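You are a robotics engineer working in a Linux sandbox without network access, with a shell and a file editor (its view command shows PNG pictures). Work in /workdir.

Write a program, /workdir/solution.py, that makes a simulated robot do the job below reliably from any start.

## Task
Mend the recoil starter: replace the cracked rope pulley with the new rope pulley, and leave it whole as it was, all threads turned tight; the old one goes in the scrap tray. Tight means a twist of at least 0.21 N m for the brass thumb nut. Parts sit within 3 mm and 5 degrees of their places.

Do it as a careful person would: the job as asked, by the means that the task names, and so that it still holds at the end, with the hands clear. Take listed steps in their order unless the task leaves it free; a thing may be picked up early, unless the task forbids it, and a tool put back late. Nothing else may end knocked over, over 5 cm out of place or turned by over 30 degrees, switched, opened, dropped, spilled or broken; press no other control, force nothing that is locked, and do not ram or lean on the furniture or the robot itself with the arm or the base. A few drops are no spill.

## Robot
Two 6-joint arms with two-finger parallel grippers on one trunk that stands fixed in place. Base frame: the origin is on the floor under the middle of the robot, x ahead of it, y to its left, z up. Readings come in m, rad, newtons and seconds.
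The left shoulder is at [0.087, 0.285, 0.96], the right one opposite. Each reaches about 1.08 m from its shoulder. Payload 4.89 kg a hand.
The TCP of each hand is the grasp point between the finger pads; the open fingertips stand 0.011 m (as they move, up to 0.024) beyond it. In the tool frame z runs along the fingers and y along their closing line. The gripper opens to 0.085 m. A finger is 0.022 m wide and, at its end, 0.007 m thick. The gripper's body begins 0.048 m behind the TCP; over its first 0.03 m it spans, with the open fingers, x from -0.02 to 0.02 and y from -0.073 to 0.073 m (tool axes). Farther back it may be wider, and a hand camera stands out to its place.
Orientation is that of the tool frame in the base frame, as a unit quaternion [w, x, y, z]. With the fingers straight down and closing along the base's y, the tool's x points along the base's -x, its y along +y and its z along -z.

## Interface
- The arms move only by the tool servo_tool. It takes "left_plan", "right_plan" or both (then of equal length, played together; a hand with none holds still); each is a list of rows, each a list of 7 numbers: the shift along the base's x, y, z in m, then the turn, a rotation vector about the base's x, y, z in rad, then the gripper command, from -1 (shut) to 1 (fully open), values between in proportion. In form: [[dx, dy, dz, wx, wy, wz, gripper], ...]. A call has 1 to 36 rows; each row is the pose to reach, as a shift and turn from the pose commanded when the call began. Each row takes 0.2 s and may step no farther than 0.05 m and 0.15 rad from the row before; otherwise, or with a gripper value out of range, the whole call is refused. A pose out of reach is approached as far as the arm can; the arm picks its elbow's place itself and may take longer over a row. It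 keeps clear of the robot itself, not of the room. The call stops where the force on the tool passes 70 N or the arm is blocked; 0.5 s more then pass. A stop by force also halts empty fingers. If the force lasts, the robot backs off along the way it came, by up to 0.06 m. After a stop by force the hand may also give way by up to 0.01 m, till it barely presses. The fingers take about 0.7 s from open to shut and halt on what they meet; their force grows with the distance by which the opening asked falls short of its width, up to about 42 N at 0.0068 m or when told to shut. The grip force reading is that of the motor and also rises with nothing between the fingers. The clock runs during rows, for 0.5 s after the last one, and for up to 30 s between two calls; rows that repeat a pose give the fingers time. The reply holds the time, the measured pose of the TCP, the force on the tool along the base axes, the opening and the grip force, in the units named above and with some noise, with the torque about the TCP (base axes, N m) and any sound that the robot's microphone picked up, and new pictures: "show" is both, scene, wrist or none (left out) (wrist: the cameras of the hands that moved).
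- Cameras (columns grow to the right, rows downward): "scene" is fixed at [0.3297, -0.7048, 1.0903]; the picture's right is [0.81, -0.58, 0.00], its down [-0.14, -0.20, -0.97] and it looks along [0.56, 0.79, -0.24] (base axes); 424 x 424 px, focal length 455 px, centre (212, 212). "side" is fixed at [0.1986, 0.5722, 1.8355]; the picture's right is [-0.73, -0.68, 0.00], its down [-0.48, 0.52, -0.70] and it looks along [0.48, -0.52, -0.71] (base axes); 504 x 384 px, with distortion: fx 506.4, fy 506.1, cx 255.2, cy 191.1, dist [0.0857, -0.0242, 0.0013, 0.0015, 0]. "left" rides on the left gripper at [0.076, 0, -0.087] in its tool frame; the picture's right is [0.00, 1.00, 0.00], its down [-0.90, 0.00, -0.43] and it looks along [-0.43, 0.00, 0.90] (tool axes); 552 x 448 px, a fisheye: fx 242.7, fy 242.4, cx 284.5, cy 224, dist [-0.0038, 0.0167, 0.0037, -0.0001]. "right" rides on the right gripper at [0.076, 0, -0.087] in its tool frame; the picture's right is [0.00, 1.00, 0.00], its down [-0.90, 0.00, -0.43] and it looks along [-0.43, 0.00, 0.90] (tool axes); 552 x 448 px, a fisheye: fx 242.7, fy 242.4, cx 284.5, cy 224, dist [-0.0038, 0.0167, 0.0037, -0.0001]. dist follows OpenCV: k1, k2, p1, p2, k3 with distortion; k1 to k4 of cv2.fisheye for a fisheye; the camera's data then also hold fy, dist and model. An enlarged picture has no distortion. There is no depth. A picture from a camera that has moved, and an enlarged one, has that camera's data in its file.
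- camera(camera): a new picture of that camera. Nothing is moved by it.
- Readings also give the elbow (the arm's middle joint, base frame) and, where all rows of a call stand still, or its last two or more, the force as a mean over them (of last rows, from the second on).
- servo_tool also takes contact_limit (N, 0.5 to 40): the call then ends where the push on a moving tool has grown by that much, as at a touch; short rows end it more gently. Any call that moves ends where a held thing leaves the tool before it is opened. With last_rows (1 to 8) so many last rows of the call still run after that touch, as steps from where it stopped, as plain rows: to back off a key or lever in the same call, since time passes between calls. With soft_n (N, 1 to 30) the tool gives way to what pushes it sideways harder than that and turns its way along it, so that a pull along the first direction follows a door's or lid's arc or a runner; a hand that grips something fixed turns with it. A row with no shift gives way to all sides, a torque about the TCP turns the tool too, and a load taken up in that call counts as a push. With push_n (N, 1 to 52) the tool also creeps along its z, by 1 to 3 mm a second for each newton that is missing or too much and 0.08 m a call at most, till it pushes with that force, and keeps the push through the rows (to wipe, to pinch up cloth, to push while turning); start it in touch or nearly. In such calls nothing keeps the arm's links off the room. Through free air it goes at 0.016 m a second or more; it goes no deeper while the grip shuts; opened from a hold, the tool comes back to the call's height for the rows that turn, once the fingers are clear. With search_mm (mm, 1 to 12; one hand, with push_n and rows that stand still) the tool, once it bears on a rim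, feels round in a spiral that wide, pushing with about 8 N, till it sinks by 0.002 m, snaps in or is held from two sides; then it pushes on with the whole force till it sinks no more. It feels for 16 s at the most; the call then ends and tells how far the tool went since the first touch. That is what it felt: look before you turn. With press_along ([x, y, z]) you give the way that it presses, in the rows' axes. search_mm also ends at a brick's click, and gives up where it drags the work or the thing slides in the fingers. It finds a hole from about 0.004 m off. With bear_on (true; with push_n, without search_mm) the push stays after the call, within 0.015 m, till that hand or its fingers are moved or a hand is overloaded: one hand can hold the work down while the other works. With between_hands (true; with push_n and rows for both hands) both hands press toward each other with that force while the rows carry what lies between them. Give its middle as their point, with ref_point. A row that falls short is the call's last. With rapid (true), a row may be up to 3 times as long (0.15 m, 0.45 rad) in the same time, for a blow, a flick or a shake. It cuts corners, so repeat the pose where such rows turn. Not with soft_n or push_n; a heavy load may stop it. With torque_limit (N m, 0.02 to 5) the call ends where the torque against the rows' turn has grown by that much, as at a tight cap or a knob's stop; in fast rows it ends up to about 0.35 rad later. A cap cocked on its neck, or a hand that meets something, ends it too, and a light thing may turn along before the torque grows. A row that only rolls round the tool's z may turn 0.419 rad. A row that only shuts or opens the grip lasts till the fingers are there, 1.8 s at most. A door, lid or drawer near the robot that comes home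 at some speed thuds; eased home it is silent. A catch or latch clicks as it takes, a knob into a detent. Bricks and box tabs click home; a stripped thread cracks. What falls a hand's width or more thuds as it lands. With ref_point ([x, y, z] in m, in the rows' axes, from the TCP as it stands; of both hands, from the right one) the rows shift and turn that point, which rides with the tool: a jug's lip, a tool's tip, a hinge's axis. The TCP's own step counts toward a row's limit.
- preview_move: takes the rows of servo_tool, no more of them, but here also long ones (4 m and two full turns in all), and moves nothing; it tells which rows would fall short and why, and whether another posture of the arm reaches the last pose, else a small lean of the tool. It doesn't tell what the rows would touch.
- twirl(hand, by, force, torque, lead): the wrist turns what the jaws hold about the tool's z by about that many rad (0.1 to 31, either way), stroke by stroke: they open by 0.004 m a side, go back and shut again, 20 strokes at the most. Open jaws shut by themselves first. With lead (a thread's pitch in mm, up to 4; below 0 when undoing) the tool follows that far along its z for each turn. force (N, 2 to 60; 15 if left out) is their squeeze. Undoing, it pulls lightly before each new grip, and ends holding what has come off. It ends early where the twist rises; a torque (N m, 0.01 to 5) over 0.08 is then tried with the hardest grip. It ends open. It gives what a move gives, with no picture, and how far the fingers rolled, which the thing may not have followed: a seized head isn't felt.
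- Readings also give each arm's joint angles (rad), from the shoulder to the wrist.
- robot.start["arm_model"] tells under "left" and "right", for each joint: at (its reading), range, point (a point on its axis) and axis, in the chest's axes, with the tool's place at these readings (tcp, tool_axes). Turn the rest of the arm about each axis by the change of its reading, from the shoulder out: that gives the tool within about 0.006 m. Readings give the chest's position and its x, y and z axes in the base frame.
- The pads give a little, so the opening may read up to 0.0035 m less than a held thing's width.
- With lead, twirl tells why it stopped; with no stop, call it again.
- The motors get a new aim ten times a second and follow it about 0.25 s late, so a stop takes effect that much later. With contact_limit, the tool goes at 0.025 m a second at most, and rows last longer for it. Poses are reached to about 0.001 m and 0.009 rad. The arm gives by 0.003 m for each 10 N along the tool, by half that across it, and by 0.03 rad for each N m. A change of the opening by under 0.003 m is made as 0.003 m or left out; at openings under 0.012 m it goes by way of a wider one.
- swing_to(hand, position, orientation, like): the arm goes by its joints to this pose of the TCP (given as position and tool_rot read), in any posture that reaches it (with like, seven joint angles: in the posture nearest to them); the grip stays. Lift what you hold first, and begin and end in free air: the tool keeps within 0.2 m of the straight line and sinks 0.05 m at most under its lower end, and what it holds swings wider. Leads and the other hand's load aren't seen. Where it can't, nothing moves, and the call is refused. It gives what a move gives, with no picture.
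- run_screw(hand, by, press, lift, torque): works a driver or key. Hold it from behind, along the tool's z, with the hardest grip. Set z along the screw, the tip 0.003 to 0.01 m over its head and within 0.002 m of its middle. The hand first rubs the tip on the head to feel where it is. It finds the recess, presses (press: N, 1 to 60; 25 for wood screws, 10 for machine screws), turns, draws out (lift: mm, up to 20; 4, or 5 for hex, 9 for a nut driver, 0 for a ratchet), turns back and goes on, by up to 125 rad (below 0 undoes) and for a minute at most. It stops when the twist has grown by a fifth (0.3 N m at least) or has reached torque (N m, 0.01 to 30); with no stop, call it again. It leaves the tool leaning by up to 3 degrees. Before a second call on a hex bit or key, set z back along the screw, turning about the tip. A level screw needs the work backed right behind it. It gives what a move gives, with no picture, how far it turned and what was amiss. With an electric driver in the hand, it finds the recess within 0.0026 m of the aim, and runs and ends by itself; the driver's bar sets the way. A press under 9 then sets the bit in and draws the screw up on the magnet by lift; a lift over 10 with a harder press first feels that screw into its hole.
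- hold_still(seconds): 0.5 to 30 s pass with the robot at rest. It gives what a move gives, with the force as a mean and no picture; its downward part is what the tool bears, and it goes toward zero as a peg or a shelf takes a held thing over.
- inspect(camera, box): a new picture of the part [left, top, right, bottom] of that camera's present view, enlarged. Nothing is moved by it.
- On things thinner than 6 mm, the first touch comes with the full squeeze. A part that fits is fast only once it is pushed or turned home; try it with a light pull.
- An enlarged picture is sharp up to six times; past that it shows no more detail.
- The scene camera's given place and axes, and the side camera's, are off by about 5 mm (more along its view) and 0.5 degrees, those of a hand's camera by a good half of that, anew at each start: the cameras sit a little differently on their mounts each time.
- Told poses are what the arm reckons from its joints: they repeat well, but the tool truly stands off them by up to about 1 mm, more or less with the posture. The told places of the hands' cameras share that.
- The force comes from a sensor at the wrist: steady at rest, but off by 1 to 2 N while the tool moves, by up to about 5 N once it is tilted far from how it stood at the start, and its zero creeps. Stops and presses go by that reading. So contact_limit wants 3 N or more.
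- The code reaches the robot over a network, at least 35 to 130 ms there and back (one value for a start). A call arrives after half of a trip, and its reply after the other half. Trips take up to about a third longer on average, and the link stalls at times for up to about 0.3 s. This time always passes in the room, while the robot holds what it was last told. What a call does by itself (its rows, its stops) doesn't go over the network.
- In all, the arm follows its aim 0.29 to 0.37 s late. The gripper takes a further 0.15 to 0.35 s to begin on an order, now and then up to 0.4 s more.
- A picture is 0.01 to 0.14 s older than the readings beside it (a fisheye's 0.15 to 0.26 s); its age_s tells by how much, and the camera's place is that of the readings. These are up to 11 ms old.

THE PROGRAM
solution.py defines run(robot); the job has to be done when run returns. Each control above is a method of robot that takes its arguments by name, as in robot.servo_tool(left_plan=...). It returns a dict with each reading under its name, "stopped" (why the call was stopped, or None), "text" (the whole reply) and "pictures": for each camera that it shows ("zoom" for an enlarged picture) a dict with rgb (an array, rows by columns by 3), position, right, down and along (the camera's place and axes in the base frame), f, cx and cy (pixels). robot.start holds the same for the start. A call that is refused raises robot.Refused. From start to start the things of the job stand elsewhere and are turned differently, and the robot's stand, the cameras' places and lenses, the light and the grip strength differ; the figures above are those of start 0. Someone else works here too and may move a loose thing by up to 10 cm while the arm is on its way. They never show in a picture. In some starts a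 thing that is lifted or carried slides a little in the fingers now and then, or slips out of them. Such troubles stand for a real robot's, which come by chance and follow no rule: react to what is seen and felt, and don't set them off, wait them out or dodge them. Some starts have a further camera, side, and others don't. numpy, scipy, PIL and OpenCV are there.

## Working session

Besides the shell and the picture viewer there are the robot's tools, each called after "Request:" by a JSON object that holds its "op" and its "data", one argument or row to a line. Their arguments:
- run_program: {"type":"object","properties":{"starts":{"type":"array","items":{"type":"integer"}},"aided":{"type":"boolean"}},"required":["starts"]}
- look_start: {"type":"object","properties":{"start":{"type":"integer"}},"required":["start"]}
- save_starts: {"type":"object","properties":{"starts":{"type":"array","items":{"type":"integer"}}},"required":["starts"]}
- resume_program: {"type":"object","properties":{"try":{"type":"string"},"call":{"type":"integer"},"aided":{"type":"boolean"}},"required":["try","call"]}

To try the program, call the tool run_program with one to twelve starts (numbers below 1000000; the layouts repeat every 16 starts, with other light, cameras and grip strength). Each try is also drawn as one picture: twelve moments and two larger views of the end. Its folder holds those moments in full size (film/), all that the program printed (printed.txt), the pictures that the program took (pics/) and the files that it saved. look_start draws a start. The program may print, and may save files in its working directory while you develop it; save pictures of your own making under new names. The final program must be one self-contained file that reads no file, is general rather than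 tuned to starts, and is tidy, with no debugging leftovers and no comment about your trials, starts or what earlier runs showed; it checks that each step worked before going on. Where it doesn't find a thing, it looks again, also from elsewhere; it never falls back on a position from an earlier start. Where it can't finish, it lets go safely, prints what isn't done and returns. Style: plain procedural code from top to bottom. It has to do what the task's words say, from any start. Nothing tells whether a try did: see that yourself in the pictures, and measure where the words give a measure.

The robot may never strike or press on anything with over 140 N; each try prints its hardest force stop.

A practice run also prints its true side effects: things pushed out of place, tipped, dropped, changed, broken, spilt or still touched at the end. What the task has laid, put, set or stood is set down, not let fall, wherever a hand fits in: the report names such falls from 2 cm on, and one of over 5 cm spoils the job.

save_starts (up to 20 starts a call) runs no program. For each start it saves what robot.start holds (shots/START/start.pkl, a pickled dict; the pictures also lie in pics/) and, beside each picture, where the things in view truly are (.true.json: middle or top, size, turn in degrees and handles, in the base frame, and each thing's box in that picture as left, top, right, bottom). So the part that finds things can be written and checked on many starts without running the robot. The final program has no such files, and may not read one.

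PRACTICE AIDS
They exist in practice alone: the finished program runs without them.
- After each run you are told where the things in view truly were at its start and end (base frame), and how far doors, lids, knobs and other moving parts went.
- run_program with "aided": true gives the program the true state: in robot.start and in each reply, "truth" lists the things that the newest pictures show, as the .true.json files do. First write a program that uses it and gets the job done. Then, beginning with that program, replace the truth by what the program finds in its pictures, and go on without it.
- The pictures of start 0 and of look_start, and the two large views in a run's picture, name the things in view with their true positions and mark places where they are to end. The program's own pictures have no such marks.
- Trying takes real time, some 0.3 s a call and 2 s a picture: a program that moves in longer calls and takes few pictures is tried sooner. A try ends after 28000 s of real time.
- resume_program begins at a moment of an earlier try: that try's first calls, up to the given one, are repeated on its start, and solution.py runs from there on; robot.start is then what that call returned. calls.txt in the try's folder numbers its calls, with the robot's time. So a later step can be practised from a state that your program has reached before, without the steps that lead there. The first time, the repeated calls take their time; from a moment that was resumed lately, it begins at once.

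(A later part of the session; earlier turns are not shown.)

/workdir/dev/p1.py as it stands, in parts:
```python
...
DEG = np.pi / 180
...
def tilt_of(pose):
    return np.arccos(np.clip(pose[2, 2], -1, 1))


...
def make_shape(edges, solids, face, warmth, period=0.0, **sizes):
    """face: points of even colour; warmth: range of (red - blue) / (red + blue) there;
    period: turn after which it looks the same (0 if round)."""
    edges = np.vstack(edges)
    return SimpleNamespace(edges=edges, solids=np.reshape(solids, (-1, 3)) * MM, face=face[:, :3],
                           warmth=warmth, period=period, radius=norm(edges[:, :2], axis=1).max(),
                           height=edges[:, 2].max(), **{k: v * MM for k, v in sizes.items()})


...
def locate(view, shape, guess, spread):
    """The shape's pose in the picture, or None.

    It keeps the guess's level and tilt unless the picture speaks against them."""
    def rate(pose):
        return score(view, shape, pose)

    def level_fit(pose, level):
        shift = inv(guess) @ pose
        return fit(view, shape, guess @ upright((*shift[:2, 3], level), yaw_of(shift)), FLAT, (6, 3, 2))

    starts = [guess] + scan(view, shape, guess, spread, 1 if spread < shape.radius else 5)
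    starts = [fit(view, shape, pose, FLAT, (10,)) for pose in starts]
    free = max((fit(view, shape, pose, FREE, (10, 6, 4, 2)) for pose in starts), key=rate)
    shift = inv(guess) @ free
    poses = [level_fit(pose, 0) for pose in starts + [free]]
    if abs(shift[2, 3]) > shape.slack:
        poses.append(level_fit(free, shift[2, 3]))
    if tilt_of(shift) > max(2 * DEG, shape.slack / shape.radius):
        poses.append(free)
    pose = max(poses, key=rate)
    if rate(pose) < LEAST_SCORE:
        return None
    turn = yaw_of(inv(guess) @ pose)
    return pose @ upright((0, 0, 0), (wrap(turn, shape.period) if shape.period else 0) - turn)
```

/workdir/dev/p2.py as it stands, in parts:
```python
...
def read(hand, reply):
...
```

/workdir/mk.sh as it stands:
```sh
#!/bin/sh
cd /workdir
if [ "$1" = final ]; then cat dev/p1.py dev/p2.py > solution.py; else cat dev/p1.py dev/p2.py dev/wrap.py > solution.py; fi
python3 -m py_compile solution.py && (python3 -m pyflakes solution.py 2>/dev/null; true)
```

View /workdir/runs/018_start0/film.png

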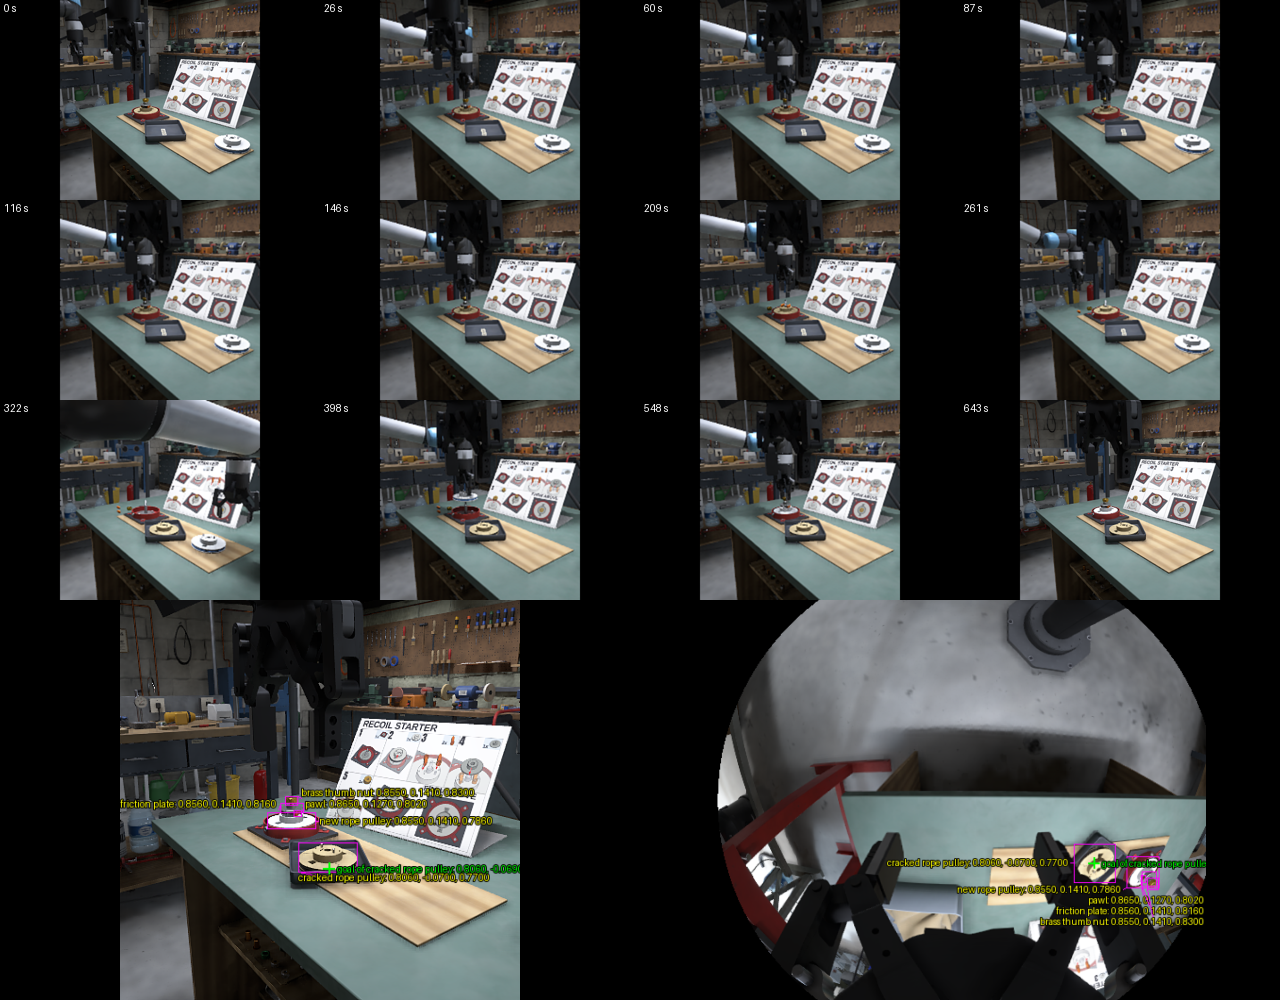

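```bash
cd /workdir && python3 - <<'EOF'
p=open('dev/p1.py').read()
def rep(a,b):
    global p
    assert p.count(a)==1,(a,p.count(a))
    p=p.replace(a,b)
rep("    if tilt_of(shift) > max(2 * DEG, shape.slack / shape.radius):","    if shape.loose and tilt_of(shift) > max(2 * DEG, shape.slack / shape.radius):")
rep("warmth=warmth, period=period,","warmth=warmth, period=period, loose=\"grip\" in sizes,")
open('dev/p1.py','w').write(p)
EOF
./mk.sh; cat > tools/sum.sh <<'EOF'
#!/bin/sh
# summary of a run: troubles, sounds, weak or missing fits
for d in runs/$1_start*; do echo "== $d $(tail -1 $d/log.txt | cut -c1-11)"; grep "TROUBLE\|sound\|heard\|-> None\|Error" $d/log.txt | awk '{k=$1" "$3} k!=l {print} {l=k}' | sed 's/  */ /g' | cut -c1-${2:-170} | head -${3:-12}; done
EOF
chmod +x tools/sum.sh
```

```text
(no output)
```

Request:
{"op": "run_program", "data": {
  "starts": [1,2,3,4,5,6,7,8,9,10,11,15],
  "aided": true
}}

```text
start 1: the program ran to its end; ended at 629 s after 361 calls; force stops 0; side effects: none; picture: runs/019_start1/film.png
truly, at the start (base frame, m): new rope pulley middle [0.81, -0.281, 0.766], turned 106.0 degrees; pawl middle [0.864, 0.176, 0.802], turned 28.0 degrees; pawl middle [0.846, 0.204, 0.802], turned -152.0 degrees; friction plate middle [0.855, 0.19, 0.816], turned -90.0 degrees; brass thumb nut middle [0.855, 0.19, 0.83], turned -90.0 degrees; cracked rope pulley middle [0.855, 0.19, 0.786], turned -90.0 degrees; scrap top [0.895, -0.051, 0.75], turned 89.0 degrees; starter housing middle [0.855, 0.19, 0.789], turned -90.0 degrees
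truly, at the end (base frame, m): new rope pulley middle [0.854, 0.19, 0.786], turned 91.0 degrees; pawl middle [0.864, 0.177, 0.802], turned 28.0 degrees; pawl middle [0.845, 0.204, 0.802], turned -151.0 degrees; friction plate middle [0.855, 0.191, 0.816], turned -89.0 degrees; brass thumb nut middle [0.854, 0.19, 0.83], turned 37.0 degrees; cracked rope pulley middle [0.893, -0.05, 0.77], turned -103.0 degrees; scrap top [0.894, -0.051, 0.75], turned 89.0 degrees
The starter is mended.

start 2: the program ran to its end; ended at 621 s after 377 calls; force stops 0; side effects: none; picture: runs/019_start2/film.png
truly, at the start (base frame, m): new rope pulley middle [0.979, -0.174, 0.766], turned 176.0 degrees; pawl middle [0.914, 0.276, 0.802], turned 28.0 degrees; pawl middle [0.896, 0.304, 0.802], turned -152.0 degrees; friction plate middle [0.905, 0.29, 0.816], turned -90.0 degrees; brass thumb nut middle [0.905, 0.29, 0.83], turned -90.0 degrees; cracked rope pulley middle [0.905, 0.29, 0.786], turned -90.0 degrees; scrap top [0.862, 0.081, 0.75], turned -19.0 degrees; starter housing middle [0.905, 0.29, 0.789], turned -90.0 degrees; scrap tray middle [0.862, 0.081, 0.759], turned -19.0 degrees
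truly, at the end (base frame, m): new rope pulley middle [0.906, 0.291, 0.786], turned -90.0 degrees; pawl middle [0.916, 0.277, 0.802], turned 28.0 degrees; pawl middle [0.897, 0.304, 0.802], turned -151.0 degrees; friction plate middle [0.906, 0.291, 0.816], turned -90.0 degrees; brass thumb nut middle [0.906, 0.291, 0.83], turned 41.0 degrees; cracked rope pulley middle [0.863, 0.081, 0.77], turned -90.0 degrees; scrap top [0.863, 0.081, 0.75], turned -19.0 degrees
The starter is mended.

start 3: the program ran to its end; ended at 343 s after 208 calls; force stops 0; side effects: none; picture: runs/019_start3/film.png
truly, at the start (base frame, m): new rope pulley middle [0.908, -0.258, 0.766], turned 51.0 degrees; friction plate middle [0.855, 0.19, 0.816], turned -90.0 degrees; brass thumb nut middle [0.855, 0.19, 0.83], turned -90.0 degrees; cracked rope pulley middle [0.855, 0.19, 0.786], turned -90.0 degrees; scrap top [0.913, -0.035, 0.75], turned 31.0 degrees
truly, at the end (base frame, m): new rope pulley middle [0.908, -0.258, 0.766], turned 51.0 degrees; pawl middle [0.864, 0.176, 0.802], turned 28.0 degrees; pawl middle [0.846, 0.204, 0.802], turned -152.0 degrees; friction plate middle [0.855, 0.19, 0.816], turned -90.0 degrees; brass thumb nut middle [0.835, 0.311, 0.754], turned 12.0 degrees; cracked rope pulley middle [0.855, 0.19, 0.786], turned -90.0 degrees; scrap top [0.913, -0.035, 0.75], turned 31.0 degrees
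take off the thumb nut: it slipped out of the fingers.
take off the thumb nut: the thumb nut cannot be made out from close by.
take off the thumb nut: the thumb nut cannot be made out from close by.
take off the thumb nut: the thumb nut cannot be made out from close by.
take off the thumb nut: the thumb nut cannot be made out from close by.
take off the thumb nut: the thumb nut cannot be made out from close by.
Not done: take off the thumb nut; take off the friction plate; take off the first pawl; take off the second pawl; lay the cracked pulley in the tray; fit the new pulley; fit the first pawl; fit the second pawl; fit the friction plate; fit and tighten the thumb nut

start 4: the program ran to its end; ended at 721 s after 405 calls; force stops 0; side effects: none; picture: runs/019_start4/film.png
truly, at the start (base frame, m): new rope pulley middle [0.797, -0.198, 0.766], turned -176.0 degrees; pawl middle [0.864, 0.276, 0.802], turned 28.0 degrees; friction plate middle [0.855, 0.29, 0.816], turned -90.0 degrees; brass thumb nut middle [0.855, 0.29, 0.83], turned -90.0 degrees; cracked rope pulley middle [0.855, 0.29, 0.786], turned -90.0 degrees; scrap top [0.843, 0.038, 0.75], turned 120.0 degrees; starter housing middle [0.855, 0.29, 0.789], turned -90.0 degrees; scrap tray middle [0.843, 0.038, 0.759], turned 120.0 degrees; starter board middle [0.855, 0.09, 0.743], turned -90.0 degrees
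truly, at the end (base frame, m): new rope pulley middle [0.856, 0.291, 0.786], turned -90.0 degrees; pawl middle [0.865, 0.278, 0.802], turned 29.0 degrees; pawl middle [0.846, 0.305, 0.802], turned -150.0 degrees; friction plate middle [0.856, 0.292, 0.816], turned -90.0 degrees; brass thumb nut middle [0.856, 0.291, 0.83], turned 15.0 degrees; cracked rope pulley middle [0.845, 0.038, 0.77], turned -90.0 degrees; scrap top [0.843, 0.038, 0.75], turned 120.0 degrees
find the parts: the starter is not where the fingers feel for it.
find the parts: lost sight of the starter.
The starter is mended.

start 5: the program ran to its end; ended at 687 s after 395 calls; force stops 0; side effects: none; picture: runs/019_start5/film.png
truly, at the start (base frame, m): new rope pulley middle [0.959, -0.152, 0.766], turned -162.0 degrees; pawl middle [0.914, 0.226, 0.802], turned 28.0 degrees; pawl middle [0.896, 0.254, 0.802], turned -152.0 degrees; friction plate middle [0.905, 0.24, 0.816], turned -90.0 degrees; brass thumb nut middle [0.905, 0.24, 0.83], turned -90.0 degrees; cracked rope pulley middle [0.905, 0.24, 0.786], turned -90.0 degrees; scrap top [0.848, 0.048, 0.75], turned -12.0 degrees; scrap tray middle [0.848, 0.048, 0.759], turned -12.0 degrees; starter board middle [0.905, 0.04, 0.743], turned -90.0 degrees; starter housing middle [0.905, 0.24, 0.789], turned -90.0 degrees
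truly, at the end (base frame, m): new rope pulley middle [0.906, 0.241, 0.786], turned -89.0 degrees; pawl middle [0.916, 0.227, 0.802], turned 29.0 degrees; pawl middle [0.897, 0.255, 0.802], turned -151.0 degrees; friction plate middle [0.906, 0.241, 0.816], turned -89.0 degrees; brass thumb nut middle [0.906, 0.241, 0.83], turned 36.0 degrees; cracked rope pulley middle [0.85, 0.048, 0.77], turned -90.0 degrees; scrap top [0.848, 0.048, 0.75], turned -12.0 degrees
lay the cracked pulley in the tray: it does not reach the tray's floor.
The starter is mended.

start 6: the program ran to its end; ended at 604 s after 367 calls; force stops 0; side effects: none; picture: runs/019_start6/film.png
truly, at the start (base frame, m): new rope pulley middle [0.81, -0.191, 0.766], turned 165.0 degrees; pawl middle [0.914, 0.226, 0.802], turned 28.0 degrees; pawl middle [0.896, 0.254, 0.802], turned -152.0 degrees; friction plate middle [0.905, 0.24, 0.816], turned -90.0 degrees; brass thumb nut middle [0.905, 0.24, 0.83], turned -90.0 degrees; cracked rope pulley middle [0.905, 0.24, 0.786], turned -90.0 degrees; scrap top [0.865, 0.031, 0.75], turned -179.0 degrees; scrap tray middle [0.865, 0.031, 0.759], turned -179.0 degrees
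truly, at the end (base frame, m): new rope pulley middle [0.905, 0.24, 0.786], turned 91.0 degrees; pawl middle [0.915, 0.226, 0.802], turned 28.0 degrees; pawl middle [0.896, 0.253, 0.802], turned -151.0 degrees; friction plate middle [0.905, 0.24, 0.816], turned -90.0 degrees; brass thumb nut middle [0.905, 0.24, 0.83], turned 37.0 degrees; cracked rope pulley middle [0.867, 0.03, 0.77], turned -78.0 degrees; scrap top [0.865, 0.031, 0.75], turned -179.0 degrees
The starter is mended.

start 7: the program ran to its end; ended at 754 s after 437 calls; force stops 0; side effects: none; picture: runs/019_start7/film.png
truly, at the start (base frame, m): new rope pulley middle [0.924, -0.274, 0.766], turned 18.0 degrees; pawl middle [0.864, 0.176, 0.802], turned 28.0 degrees; pawl middle [0.846, 0.204, 0.802], turned -152.0 degrees; friction plate middle [0.855, 0.19, 0.816], turned -90.0 degrees; brass thumb nut middle [0.855, 0.19, 0.83], turned -90.0 degrees; cracked rope pulley middle [0.855, 0.19, 0.786], turned -90.0 degrees; scrap top [0.942, -0.035, 0.75], turned -90.0 degrees; starter housing middle [0.855, 0.19, 0.789], turned -90.0 degrees
truly, at the end (base frame, m): new rope pulley middle [0.856, 0.19, 0.786], turned 90.0 degrees; pawl middle [0.865, 0.176, 0.802], turned 28.0 degrees; pawl middle [0.847, 0.203, 0.802], turned -152.0 degrees; friction plate middle [0.856, 0.19, 0.816], turned -90.0 degrees; brass thumb nut middle [0.856, 0.19, 0.83], turned 34.0 degrees; cracked rope pulley middle [0.943, -0.037, 0.77], turned -111.0 degrees; scrap top [0.942, -0.035, 0.75], turned -90.0 degrees
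lay the cracked pulley in the tray: it does not reach the tray's floor.
fit and tighten the thumb nut: it sits askew in the fingers.
The starter is mended.

start 8: the program ran to its end; ended at 663 s after 390 calls; force stops 0; side effects: none; picture: runs/019_start8/film.png
truly, at the start (base frame, m): new rope pulley middle [0.784, -0.172, 0.766], turned 136.0 degrees; pawl middle [0.846, 0.254, 0.802], turned -152.0 degrees; friction plate middle [0.855, 0.24, 0.816], turned -90.0 degrees; brass thumb nut middle [0.855, 0.24, 0.83], turned -90.0 degrees; cracked rope pulley middle [0.855, 0.24, 0.786], turned -90.0 degrees; scrap top [0.779, 0.031, 0.75], turned -147.0 degrees; scrap tray middle [0.779, 0.031, 0.759], turned -147.0 degrees
truly, at the end (base frame, m): new rope pulley middle [0.855, 0.24, 0.786], turned 90.0 degrees; pawl middle [0.865, 0.226, 0.802], turned 28.0 degrees; pawl middle [0.846, 0.254, 0.802], turned -152.0 degrees; friction plate middle [0.855, 0.24, 0.816], turned -90.0 degrees; brass thumb nut middle [0.855, 0.24, 0.83], turned 38.0 degrees; cracked rope pulley middle [0.78, 0.029, 0.77], turned -91.0 degrees; scrap top [0.779, 0.031, 0.75], turned -147.0 degrees
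fit the new pulley: the new pulley is not where the fingers feel for it.
The starter is mended.

start 9: the program ran to its end; ended at 728 s after 441 calls; force stops 0; side effects: none; picture: runs/019_start9/film.png
truly, at the start (base frame, m): new rope pulley middle [0.82, -0.293, 0.766], turned -119.0 degrees; pawl middle [0.864, 0.126, 0.802], turned 28.0 degrees; friction plate middle [0.855, 0.14, 0.816], turned -90.0 degrees; brass thumb nut middle [0.855, 0.14, 0.83], turned -90.0 degrees; cracked rope pulley middle [0.855, 0.14, 0.786], turned -90.0 degrees; scrap top [0.779, -0.093, 0.75], turned -99.0 degrees; scrap tray middle [0.779, -0.093, 0.759], turned -99.0 degrees; starter board middle [0.855, -0.06, 0.743], turned -90.0 degrees; starter housing middle [0.855, 0.14, 0.789], turned -90.0 degrees
truly, at the end (base frame, m): new rope pulley middle [0.856, 0.14, 0.786], turned -89.0 degrees; pawl middle [0.865, 0.126, 0.802], turned 28.0 degrees; pawl middle [0.846, 0.154, 0.802], turned -151.0 degrees; friction plate middle [0.856, 0.141, 0.816], turned -90.0 degrees; brass thumb nut middle [0.855, 0.14, 0.83], turned 39.0 degrees; cracked rope pulley middle [0.797, -0.068, 0.77], turned -79.0 degrees; scrap top [0.78, -0.085, 0.75], turned -99.0 degrees
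fit the new pulley: the new pulley is not where the fingers feel for it.
fit the new pulley: the new pulley is not where the fingers feel for it.
The starter is mended.

start 10: the program ran to its end; ended at 666 s after 372 calls; force stops 0; side effects: none; picture: runs/019_start10/film.png
truly, at the start (base frame, m): new rope pulley middle [0.801, -0.216, 0.766], turned 20.0 degrees; pawl middle [0.864, 0.176, 0.802], turned 28.0 degrees; pawl middle [0.846, 0.204, 0.802], turned -152.0 degrees; friction plate middle [0.855, 0.19, 0.816], turned -90.0 degrees; brass thumb nut middle [0.855, 0.19, 0.83], turned -90.0 degrees; cracked rope pulley middle [0.855, 0.19, 0.786], turned -90.0 degrees; scrap top [0.865, -0.03, 0.75], turned -90.0 degrees; scrap tray middle [0.865, -0.03, 0.759], turned -90.0 degrees; starter board middle [0.855, -0.01, 0.743], turned -90.0 degrees
truly, at the end (base frame, m): new rope pulley middle [0.855, 0.19, 0.786], turned 90.0 degrees; pawl middle [0.864, 0.176, 0.802], turned 29.0 degrees; pawl middle [0.846, 0.204, 0.802], turned -153.0 degrees; friction plate middle [0.855, 0.19, 0.816], turned -90.0 degrees; brass thumb nut middle [0.855, 0.19, 0.83], turned 34.0 degrees; cracked rope pulley middle [0.864, -0.03, 0.77], turned -103.0 degrees; scrap top [0.865, -0.03, 0.75], turned -90.0 degrees
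The starter is mended.

start 11: the program ran to its end; ended at 670 s after 367 calls; force stops 0; side effects: none; picture: runs/019_start11/film.png
truly, at the start (base frame, m): new rope pulley middle [0.831, -0.273, 0.766], turned 120.0 degrees; pawl middle [0.864, 0.176, 0.802], turned 28.0 degrees; friction plate middle [0.855, 0.19, 0.816], turned -90.0 degrees; brass thumb nut middle [0.855, 0.19, 0.83], turned -90.0 degrees; cracked rope pulley middle [0.855, 0.19, 0.786], turned -90.0 degrees; scrap top [0.825, -0.022, 0.75], turned 41.0 degrees; starter housing middle [0.855, 0.19, 0.789], turned -90.0 degrees; scrap tray middle [0.825, -0.022, 0.759], turned 41.0 degrees; starter board middle [0.855, -0.01, 0.743], turned -90.0 degrees
truly, at the end (base frame, m): new rope pulley middle [0.855, 0.192, 0.786], turned 90.0 degrees; pawl middle [0.864, 0.178, 0.802], turned 29.0 degrees; pawl middle [0.846, 0.206, 0.802], turned -150.0 degrees; friction plate middle [0.855, 0.191, 0.816], turned -90.0 degrees; brass thumb nut middle [0.855, 0.192, 0.83], turned -36.0 degrees; cracked rope pulley middle [0.826, -0.022, 0.77], turned -89.0 degrees; scrap top [0.825, -0.021, 0.75], turned 41.0 degrees
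The starter is mended.

start 15: the program ran to its end; ended at 337 s after 199 calls; force stops 0; side effects: none; picture: runs/019_start15/film.png
truly, at the start (base frame, m): new rope pulley middle [0.954, -0.298, 0.766], turned -72.0 degrees; pawl middle [0.896, 0.154, 0.802], turned -152.0 degrees; friction plate middle [0.905, 0.14, 0.816], turned -90.0 degrees; brass thumb nut middle [0.905, 0.14, 0.83], turned -90.0 degrees; cracked rope pulley middle [0.905, 0.14, 0.786], turned -90.0 degrees; scrap top [0.969, -0.088, 0.75], turned 74.0 degrees
truly, at the end (base frame, m): new rope pulley middle [0.954, -0.298, 0.766], turned -72.0 degrees; pawl middle [0.916, 0.128, 0.802], turned 35.0 degrees; pawl middle [0.933, 0.374, 0.745], turned -90.0 degrees; friction plate middle [0.838, 0.297, 0.747], turned -91.0 degrees; brass thumb nut middle [0.905, 0.31, 0.747], turned -105.0 degrees; cracked rope pulley middle [0.906, 0.14, 0.786], turned -85.0 degrees; scrap top [0.969, -0.088, 0.75], turned 74.0 degrees
take off the second pawl: the fingers did not close on it properly.
take off the second pawl: the fingers did not close on it properly.
take off the second pawl: the fingers did not close on it properly.
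take off the second pawl: the fingers did not close on it properly.
take off the second pawl: the fingers did not close on it properly.
take off the second pawl: the fingers did not close on it properly.
Not done: take off the second pawl; lay the cracked pulley in the tray; fit the new pulley; fit the first pawl; fit the second pawl; fit the friction plate; fit and tighten the thumb nut
```

```bash
cd /workdir; cat > tools/lg.sh <<'EOF'
#!/bin/sh
# lg.sh RUN START FROM TO
awk -v a=$3 -v b=$4 '$1>=a && $1<=b' runs/$1_start$2/log.txt | sed 's/stopped in row/STOP/; s/(\(left\|right\) hand): the force on the tool changed.*//; s/{.contact_limit.: /CL/; s/  */ /g; s/y-0.0/y0/g; s/, /,/g' | cut -c1-${5:-175}
EOF
chmod +x tools/lg.sh; tools/sum.sh 019 150 5; echo; tools/lg.sh 019 3 80 97; echo; tools/lg.sh 019 15 130 156
```

```text
== runs/019_start1 361  628.7 
== runs/019_start10 372  665.8 
306 529.4 locate NUT guess (843.4 355.7 740.3 y172.2 t0.0) -> None s0.00 true (907 339 740 y-103 t0)
== runs/019_start11 367  670.4 
== runs/019_start15 199  336.6 
140 248.7 ! TROUBLE close_on the fingers did not close on it properly
151 264.1 ! TROUBLE close_on the fingers did not close on it properly
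162 279.7 ! TROUBLE close_on the fingers did not close on it properly
173 295.9 ! TROUBLE close_on the fingers did not close on it properly
184 311.3 ! TROUBLE close_on the fingers did not close on it properly
== runs/019_start2 377  621.0 
181 302.4 locate NEW_PULLEY guess (980.2 -172.8 745.8 y86.4 t0.0) -> None s0.00 true (937 -118 746 y177 t0)
== runs/019_start3 208  342.7 
 81 157.7 ! TROUBLE park it slipped out of the fingers
 86 163.6 locate NUT guess (855.2 359.0 837.7 y171.4 t0.1) -> None s0.00 true (835 311 738 y12 t90)
 91 170.9 locate NUT guess (802.5 316.0 824.5 y171.4 t0.0) -> None s0.00 true (835 311 738 y12 t90)
 94 175.3 locate NUT guess (802.5 316.0 824.5 y171.4 t0.0) -> None s0.00 true (835 311 738 y12 t90)
 98 181.1 locate NUT guess (799.9 328.7 812.2 y171.5 t0.0) -> None s0.00 true (835 311 738 y12 t90)
== runs/019_start4 405  720.9 
 16 28.7 ! TROUBLE calibrate the starter is not where the fingers feel for it
 23 40.6 locate STARTER guess (845.0 284.8 782.2 y-90.1 t0.0) -> None s0.00 true (855 290 746 y-90 t0)
 28 48.9 locate STARTER guess (847.0 290.1 773.9 y180.0 t0.0) -> None s0.00 true (855 290 746 y-90 t0)
 36 60.6 locate STARTER guess (856.2 289.9 765.7 y-179.7 t0.0) -> None s0.00 true (855 290 746 y-90 t0)
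 36 60.6 ! TROUBLE calibrate lost sight of the starter
== runs/019_start5 395  686.5 
== runs/019_start6 367  604.1 
== runs/019_start7 437  753.8 
361 606.8 ! TROUBLE start_thread it sits askew in the fingers
== runs/019_start8 390  662.9 
193 333.0 ! TROUBLE calibrate the new pulley is not where the fingers feel for it
204 350.9 locate NEW_PULLEY guess (784.3 -172.8 748.2 y46.3 t0.2) -> None s0.00 true (870 -151 746 y136 t0)
== runs/019_start9 441  728.0 
194 334.2 ! TROUBLE calibrate the new pulley is not where the fingers feel for it
217 371.1 ! TROUBLE calibrate the new pulley is not where the fingers feel for it

 80 155.6 . l (855.0 189.4 865.0 y0.2 t0.4) w27.3 F [0.9,0.8,-0.1] Tz -0.03 j0.12 
 81 157.7 . l (855.1 358.9 864.5 y-0.2 t0.4) w19.9 F [1.4,0.3,0.4] Tz -0.01 j-0.10 STOP 7 (left hand): the held thing left the tool; the commanded pose is now the measured one
 81 157.7 ! TROUBLE park it slipped out of the fingers
 81 157.7 > free_hands 
 82 159.2 . l (855.2 358.8 864.4 y-0.2 t0.4) w39.9 F [1.4,0.4,0.5] Tz -0.02 j-0.09 
 83 160.5 . l (855.0 358.7 876.2 y-0.2 t0.4) w39.9 F [1.2,0.7,-0.2] Tz -0.03 j-0.09 
 83 160.5 > reach_for left thumb nut 
 84 162.1 . l (855.1 358.7 876.2 y-0.2 t0.4) w44.1 F [0.8,0.8,-0.3] Tz -0.02 j-0.09 
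 85 163.6 . l (855.1 359.0 924.5 y-0.2 t0.3) w44.1 F [1.3,0.2,0.1] Tz -0.02 j-0.10 
 86 163.6 locate NUT guess (855.2 359.0 837.7 y171.4 t0.1) -> None s0.00 true (835 311 738 y12 t90)
 86 163.6 > search left thumb nut 
 87 166.0 . l (855.0 358.9 1004.0 y-0.2 t0.3) w44.1 F [1.2,1.2,0.3] Tz -0.03 j-0.10 
 88 167.9 . l (775.2 359.0 1087.6 y0.2 t11.4) w44.1 F [0.9,1.3,0.5] Tz -0.08 j-0.10 
 89 167.9 locate NUT guess (855.2 359.0 837.7 y171.4 t0.0) -> (802.5 316.0 824.5 y171.4 t0.0) s0.55 true (835 311 738 y12 t90)
 90 170.9 . l (802.5 316.1 910.7 y0.3 t0.3) w44.1 F [0.6,0.9,1.0] Tz -0.01 j-0.04 
 91 170.9 locate NUT guess (802.5 316.0 824.5 y171.4 t0.0) -> None s0.00 true (835 311 738 y12 t90)
 91 170.9 > search left thumb nut 
 92 173.4 . l (802.4 316.1 990.9 y0.3 t0.3) w44.1 F [1.3,1.6,0.3] Tz -0.03 j-0.04 
 93 175.3 . l (722.2 316.5 1074.2 y-0.1 t11.6) w44.1 F [1.8,1.1,0.7] Tz -0.06 j-0.05 
 94 175.3 locate NUT guess (802.5 316.0 824.5 y171.4 t0.0) -> None s0.00 true (835 311 738 y12 t90)
 95 177.9 . l (722.3 435.7 1074.6 y-0.1 t11.6) w44.1 F [0.9,1.5,0.8] Tz -0.08 j-0.24 
 96 177.9 locate NUT guess (802.5 436.0 824.5 y171.4 t0.0) -> (799.9 328.7 812.2 y171.5 t14.0) s0.50 true (835 311 738 y12 t90)
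 97 181.1 . l (799.6 329.0 898.6 y0 t0.2) w44.1 F [0.7,0.6,0.6] Tz -0.02 j-0.06 

130 235.0 . l (906.2 139.6 895.7 y0.3 t0.3) w44.4 F [0.0,1.1,-0.1] Tz 0.01 j0.17 
131 235.0 locate HOUSING guess (906.0 139.9 745.8 y0.1 t0.0) -> (906.3 139.9 745.8 y0.2 t0.0) s0.91 true (906 140 746 y-90 t0)
131 235.0 > reach_for left pawl 
132 236.4 . l (906.1 139.6 895.6 y0.3 t0.2) w44.4 F [0.0,0.9,0.0] Tz 0.02 j0.17 
133 238.1 . l (915.3 126.5 883.1 y-19.0 t2.1) w44.4 F [-0.1,0.7,0.1] Tz 0.02 j-0.15 
134 238.1 locate PAWL guess (915.6 125.8 796.8 y28.2 t0.0) -> (915.3 126.1 796.8 y27.9 t0.0) s0.81 true (915 126 797 y28 t0)
135 239.9 . l (914.9 126.6 868.2 y-19.0 t2.1) w44.4 F [0.1,0.1,-0.4] Tz 0.01 j-0.15 
136 243.0 . l (914.2 126.1 823.2 y-19.0 t2.1) w44.4 F [0.3,0.2,0.4] Tz 0.01 j-0.15 CL3.0} 
137 243.0 locate PAWL guess (915.3 126.1 796.8 y27.9 t0.0) -> (915.3 126.0 796.8 y28.0 t0.0) s0.63 true (915 126 797 y28 t0)
138 244.7 . l (914.1 126.2 823.3 y-19.0 t2.5) w44.4 F [0.2,0.2,-0.2] Tz 0.02 j-0.15 
138 244.7 > close_on left pawl
139 246.8 . l (915.5 128.0 823.8 y-19.2 t2.7) w28.3 F [2.1,4.3,1.2] Tz -0.08 j-0.15 
140 248.7 . l (915.5 128.2 823.8 y-19.2 t2.6) w44.1 F [0.3,0.1,-0.3] Tz 0.0 j-0.16 
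140 248.7 ! TROUBLE close_on the fingers did not close on it properly
140 248.7 > free_hands 
141 250.2 . l (915.5 128.2 823.8 y-19.2 t2.6) w56.0 F [0.4,0.0,-0.5] Tz 0.01 j-0.16 
142 251.8 . l (914.4 126.4 875.0 y-19.2 t2.6) w56.0 F [-0.1,-0.2,-1.0] Tz -0.01 j-0.15 
142 251.8 > reach_for left pawl 
143 253.3 . l (914.4 126.4 875.0 y-19.2 t2.6) w44.1 F [0.0,0.1,-1.0] Tz -0.02 j-0.15 
144 254.6 . l (914.6 126.3 883.3 y-18.6 t2.2) w44.1 F [0.3,0.0,-0.3] Tz -0.01 j-0.14 
145 254.6 locate PAWL guess (915.3 126.0 796.8 y28.0 t0.0) -> (917.5 125.6 796.8 y21.9 t0.0) s0.87 true (917 126 797 y22 t0)
146 256.5 . l (916.5 125.9 868.3 y-18.7 t2.6) w44.1 F [-0.1,0.3,0.3] Tz 0.02 j-0.15 
147 259.6 . l (916.6 126.0 823.3 y-19.1 t2.9) w44.1 F [0.4,-0.2,0.6] Tz 0.03 j-0.15 CL3.0} 
148 259.6 locate PAWL guess (917.5 125.6 796.8 y21.9 t0.0) -> (917.6 125.8 796.8 y22.1 t0.0) s0.72 true (917 126 797 y22 t0)
149 261.2 . l (916.7 126.0 823.4 y-19.1 t2.9) w44.1 F [0.1,-0.3,0.7] Tz 0.02 j-0.15 
149 261.2 > close_on left pawl
150 262.6 . l (917.1 126.6 823.8 y-19.4 t3.0) w26.9 F [2.4,1.3,0.2] Tz -0.09 j-0.16 
151 264.1 . l (916.4 125.8 822.7 y-18.8 t3.0) w44.4 F [0.2,0.0,0.2] Tz 0.01 j-0.15 
151 264.1 ! TROUBLE close_on the fingers did not close on it properly
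151 264.1 > free_hands 
152 265.6 . l (916.4 125.8 822.7 y-18.8 t3.0) w56.3 F [0.0,0.1,0.2] Tz 0.01 j-0.15 
153 267.3 . l (916.5 125.8 876.3 y-18.8 t3.0) w56.3 F [-0.4,-0.2,-0.1] Tz 0.0 j-0.15 
153 267.3 > reach_for left pawl 
154 268.9 . l (916.5 125.7 876.3 y-18.8 t3.0) w44.4 F [-0.1,-0.1,-0.3] Tz 0.01 j-0.15 
155 270.2 . l (916.7 125.9 883.0 y-18.8 t3.0) w44.4 F [0.1,-0.5,-0.5] Tz 0.01 j-0.15 
156 270.2 locate PAWL guess (917.6 125.8 796.8 y22.1 t0.0) -> (917.0 126.4 796.8 y26.2 t0.0) s0.84 true (917 126 797 y26 t0)
```

```bash
cd /workdir && tools/lg.sh 019 4 0 17 | grep -v "^[0-9 .]* \. " ; tools/lg.sh 019 4 15 17; echo; tools/lg.sh 019 8 178 206; echo;  tools/lg.sh 019 9 179 195 | tail -9; tools/lg.sh 019 9 214 218
```

```text
 0 0.0 > persist find the parts 
 0 0.0 > search left starter 
 2 2.6 locate STARTER guess (850.0 200.0 750.0 y0 t0.0) -> (856.2 284.6 750.0 y0 t0.0) s0.85 true (855 290 746 y-90 t0)
 2 2.6 > calibrate left starter 
 4 7.3 locate STARTER guess (856.2 284.6 750.0 y0 t0.0) -> (856.9 284.6 750.0 y0.6 t0.0) s0.89 true (855 290 746 y-90 t0)
 7 10.8 locate STARTER guess (856.9 284.6 750.0 y0.6 t0.0) -> (849.8 287.9 750.0 y0.4 t0.0) s0.90 true (855 290 746 y-90 t0)
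 10 15.0 locate STARTER guess (856.9 284.6 750.0 y0.6 t0.0) -> (860.9 290.6 750.0 y-0.4 t0.0) s0.91 true (855 290 746 y-90 t0)
 13 18.6 locate STARTER guess (856.9 284.6 750.0 y0.6 t0.0) -> (857.1 285.1 750.0 y0 t0.0) s0.90 true (855 290 746 y-90 t0)
 16 28.7 ! TROUBLE calibrate the starter is not where the fingers feel for it
 16 28.7 > free_hands 
 15 22.7 . l (855.1 290.0 918.0 y0.2 t0.5) w0.0 F [0.3,-0.2,-0.5] Tz -0.02 j-0.00 
 16 28.7 . l (855.7 290.8 883.5 y-0.2 t0.1) w0.0 F [0.2,0.2,0.4] Tz -0.01 j-0.01 CL3.0} 
 16 28.7 ! TROUBLE calibrate the starter is not where the fingers feel for it
 16 28.7 > free_hands 
 17 30.7 . l (855.7 290.8 883.5 y-0.2 t0.1) w40.0 F [0.5,0.0,0.3] Tz -0.01 j-0.01 

178 308.8 . l (744.7 239.2 1050.0 y-0.3 t11.5) w80.4 F [0.6,-0.1,-1.0] Tz -0.01 j0.07 
179 311.7 . l (509.8 419.3 1049.7 y-0.2 t0.4) w80.0 F [0.7,-0.1,-0.3] Tz 0.0 j-0.30 
179 311.7 > reach_for right new pulley 
179 311.7 > calibrate right new pulley 
180 314.0 . r (785.1 -174.0 854.1 y46.4 t0.1) w85.2 F [0.4,0.2,1.0] Tz -0.01 j0.66 
181 314.0 locate NEW_PULLEY guess (785.0 -173.6 745.7 y46.3 t0.0) -> (785.8 -172.3 745.7 y46.3 t0.0) s0.84 true (784 -172 746 y136 t0)
182 315.8 . r (785.1 -173.9 854.3 y-34.0 t0.1) w85.2 F [-0.3,-0.1,0.7] Tz -0.05 j-0.74 
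183 317.1 . r (785.1 -173.9 854.3 y-33.9 t0.1) w85.2 F [-0.3,0.0,0.9] Tz -0.03 j-0.74 
184 317.1 locate NEW_PULLEY guess (785.8 -172.3 745.7 y46.3 t0.0) -> (784.7 -174.3 745.7 y46.2 t0.0) s0.86 true (784 -172 746 y136 t0)
185 319.5 . r (785.2 -173.9 854.2 y127.0 t0.1) w85.2 F [-0.2,0.8,0.7] Tz -0.03 j2.07 
186 320.8 . r (785.2 -174.0 854.2 y126.5 t0.1) w85.2 F [-0.6,0.9,0.7] Tz -0.02 j2.06 
187 320.8 locate NEW_PULLEY guess (785.8 -172.3 745.7 y46.3 t0.0) -> (784.4 -171.3 745.7 y46.2 t0.0) s0.87 true (784 -172 746 y136 t0)
188 322.6 . r (785.1 -174.0 854.2 y46.3 t0.2) w85.2 F [0.0,0.6,-0.1] Tz -0.02 j0.66 
189 323.9 . r (785.1 -174.0 854.1 y46.5 t0.1) w85.2 F [0.1,0.4,0.0] Tz -0.03 j0.66 
190 323.9 locate NEW_PULLEY guess (785.8 -172.3 745.7 y46.3 t0.0) -> (785.7 -172.4 745.7 y46.3 t0.0) s0.86 true (784 -172 746 y136 t0)
191 325.5 . r (785.1 -174.0 854.2 y46.5 t0.1) w80.4 F [0.0,0.4,0.0] Tz -0.02 j0.66 
192 327.1 . r (784.6 -172.9 795.5 y46.5 t0.1) w80.4 F [0.0,0.5,0.6] Tz 0.01 j0.66 
193 333.0 . r (784.8 -173.3 761.8 y46.5 t0.1) w80.4 F [0.0,0.2,0.6] Tz -0.02 j0.66 CL3.0} 
193 333.0 ! TROUBLE calibrate the new pulley is not where the fingers feel for it
193 333.0 ! TROUBLE reach_for the new pulley is not where the fingers feel for it
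193 333.0 ! TROUBLE hand_over the new pulley is not where the fingers feel for it
193 333.0 > free_hands 
194 334.5 . r (784.6 -172.9 760.7 y46.5 t0.1) w85.2 F [-0.5,0.1,1.0] Tz 0.0 j0.66 
195 336.6 . r (783.9 -172.8 876.1 y46.5 t0.1) w85.2 F [0.2,0.9,0.2] Tz -0.03 j0.66 
195 336.6 > hand_over new pulley right left
195 336.6 > map_bench 
196 338.5 . r (784.2 -172.8 955.9 y46.5 t0.1) w85.2 F [0.4,0.4,-0.1] Tz -0.01 j0.66 
197 340.8 . r (744.8 -110.6 995.5 y0 t11.3) w85.2 F [-0.6,0.1,0.3] Tz -0.03 j-0.26 
199 343.8 . l (745.3 239.4 995.4 y0.0 t11.5) w80.4 F [0.4,-0.2,-0.2] Tz 0.01 j0.07 
201 345.6 . l (745.2 239.6 1050.3 y0.0 t11.5) w80.4 F [0.5,-0.4,-0.7] Tz 0.0 j0.07 
202 348.5 . l (509.9 419.6 1050.2 y0 t0.0) w80.0 F [0.5,-0.4,0.0] Tz 0.0 j-0.30 
202 348.5 > reach_for right new pulley 
202 348.5 > calibrate right new pulley 
203 350.9 . r (784.8 -172.4 857.1 y46.0 t0.3) w85.2 F [-0.4,0.7,0.7] Tz 0.0 j0.65 
204 350.9 locate NEW_PULLEY guess (784.3 -172.8 748.2 y46.3 t0.2) -> None s0.00 true (870 -151 746 y136 t0)
204 350.9 > search right new pulley 
205 353.2 . r (784.2 -172.4 937.2 y45.9 t0.3) w85.2 F [0.2,0.3,-0.3] Tz -0.03 j0.65 
206 355.5 . r (704.2 -172.9 998.2 y0 t11.4) w85.2 F [-0.2,0.1,1.0] Tz -0.03 j-0.18 

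191 325.0 locate NEW_PULLEY guess (819.8 -290.6 753.8 y-28.7 t0.0) -> (819.6 -290.5 753.8 y-28.8 t0.0) s0.87 true (820 -293 746 y-119 t0)
192 326.8 . r (817.4 -292.2 860.8 y-28.6 t0.6) w80.4 F [-0.7,0.8,-0.6] Tz 0.01 j-0.49 
193 328.2 . r (820.2 -294.4 813.0 y-28.6 t0.3) w80.4 F [-0.3,1.3,0.1] Tz 0.01 j-0.49 
194 334.2 . r (820.1 -294.3 778.1 y-28.6 t0.3) w80.4 F [-0.5,1.2,-0.5] Tz 0.02 j-0.49 CL3.0} 
194 334.2 ! TROUBLE calibrate the new pulley is not where the fingers feel for it
194 334.2 ! TROUBLE reach_for the new pulley is not where the fingers feel for it
194 334.2 ! TROUBLE hand_over the new pulley is not where the fingers feel for it
194 334.2 > free_hands 
195 335.7 . r (819.9 -294.3 778.0 y-28.6 t0.1) w85.2 F [-0.5,1.1,-0.6] Tz 0.02 j-0.49 
214 361.9 locate NEW_PULLEY guess (819.6 -290.5 753.9 y-28.7 t0.1) -> (819.5 -290.6 753.9 y-28.8 t0.1) s0.89 true (820 -293 746 y-119 t0)
215 363.7 . r (819.5 -293.9 873.8 y-28.7 t0.2) w80.0 F [-0.5,0.9,-0.2] Tz 0.01 j-0.49 
216 365.2 . r (819.8 -293.8 808.6 y-28.7 t0.2) w80.0 F [-0.4,0.6,0.0] Tz 0.01 j-0.49 
217 371.1 . r (819.9 -294.3 774.5 y-28.7 t0.2) w80.0 F [-0.6,1.0,-0.3] Tz 0.0 j-0.49 CL3.0} 
217 371.1 ! TROUBLE calibrate the new pulley is not where the fingers feel for it
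217 371.1 ! TROUBLE reach_for the new pulley is not where the fingers feel for it
217 371.1 ! TROUBLE hand_over the new pulley is not where the fingers feel for it
217 371.1 > free_hands 
218 372.6 . r (819.9 -294.3 774.5 y-28.7 t0.2) w85.2 F [-0.9,1.0,0.0] Tz 0.0 j-0.49 
```

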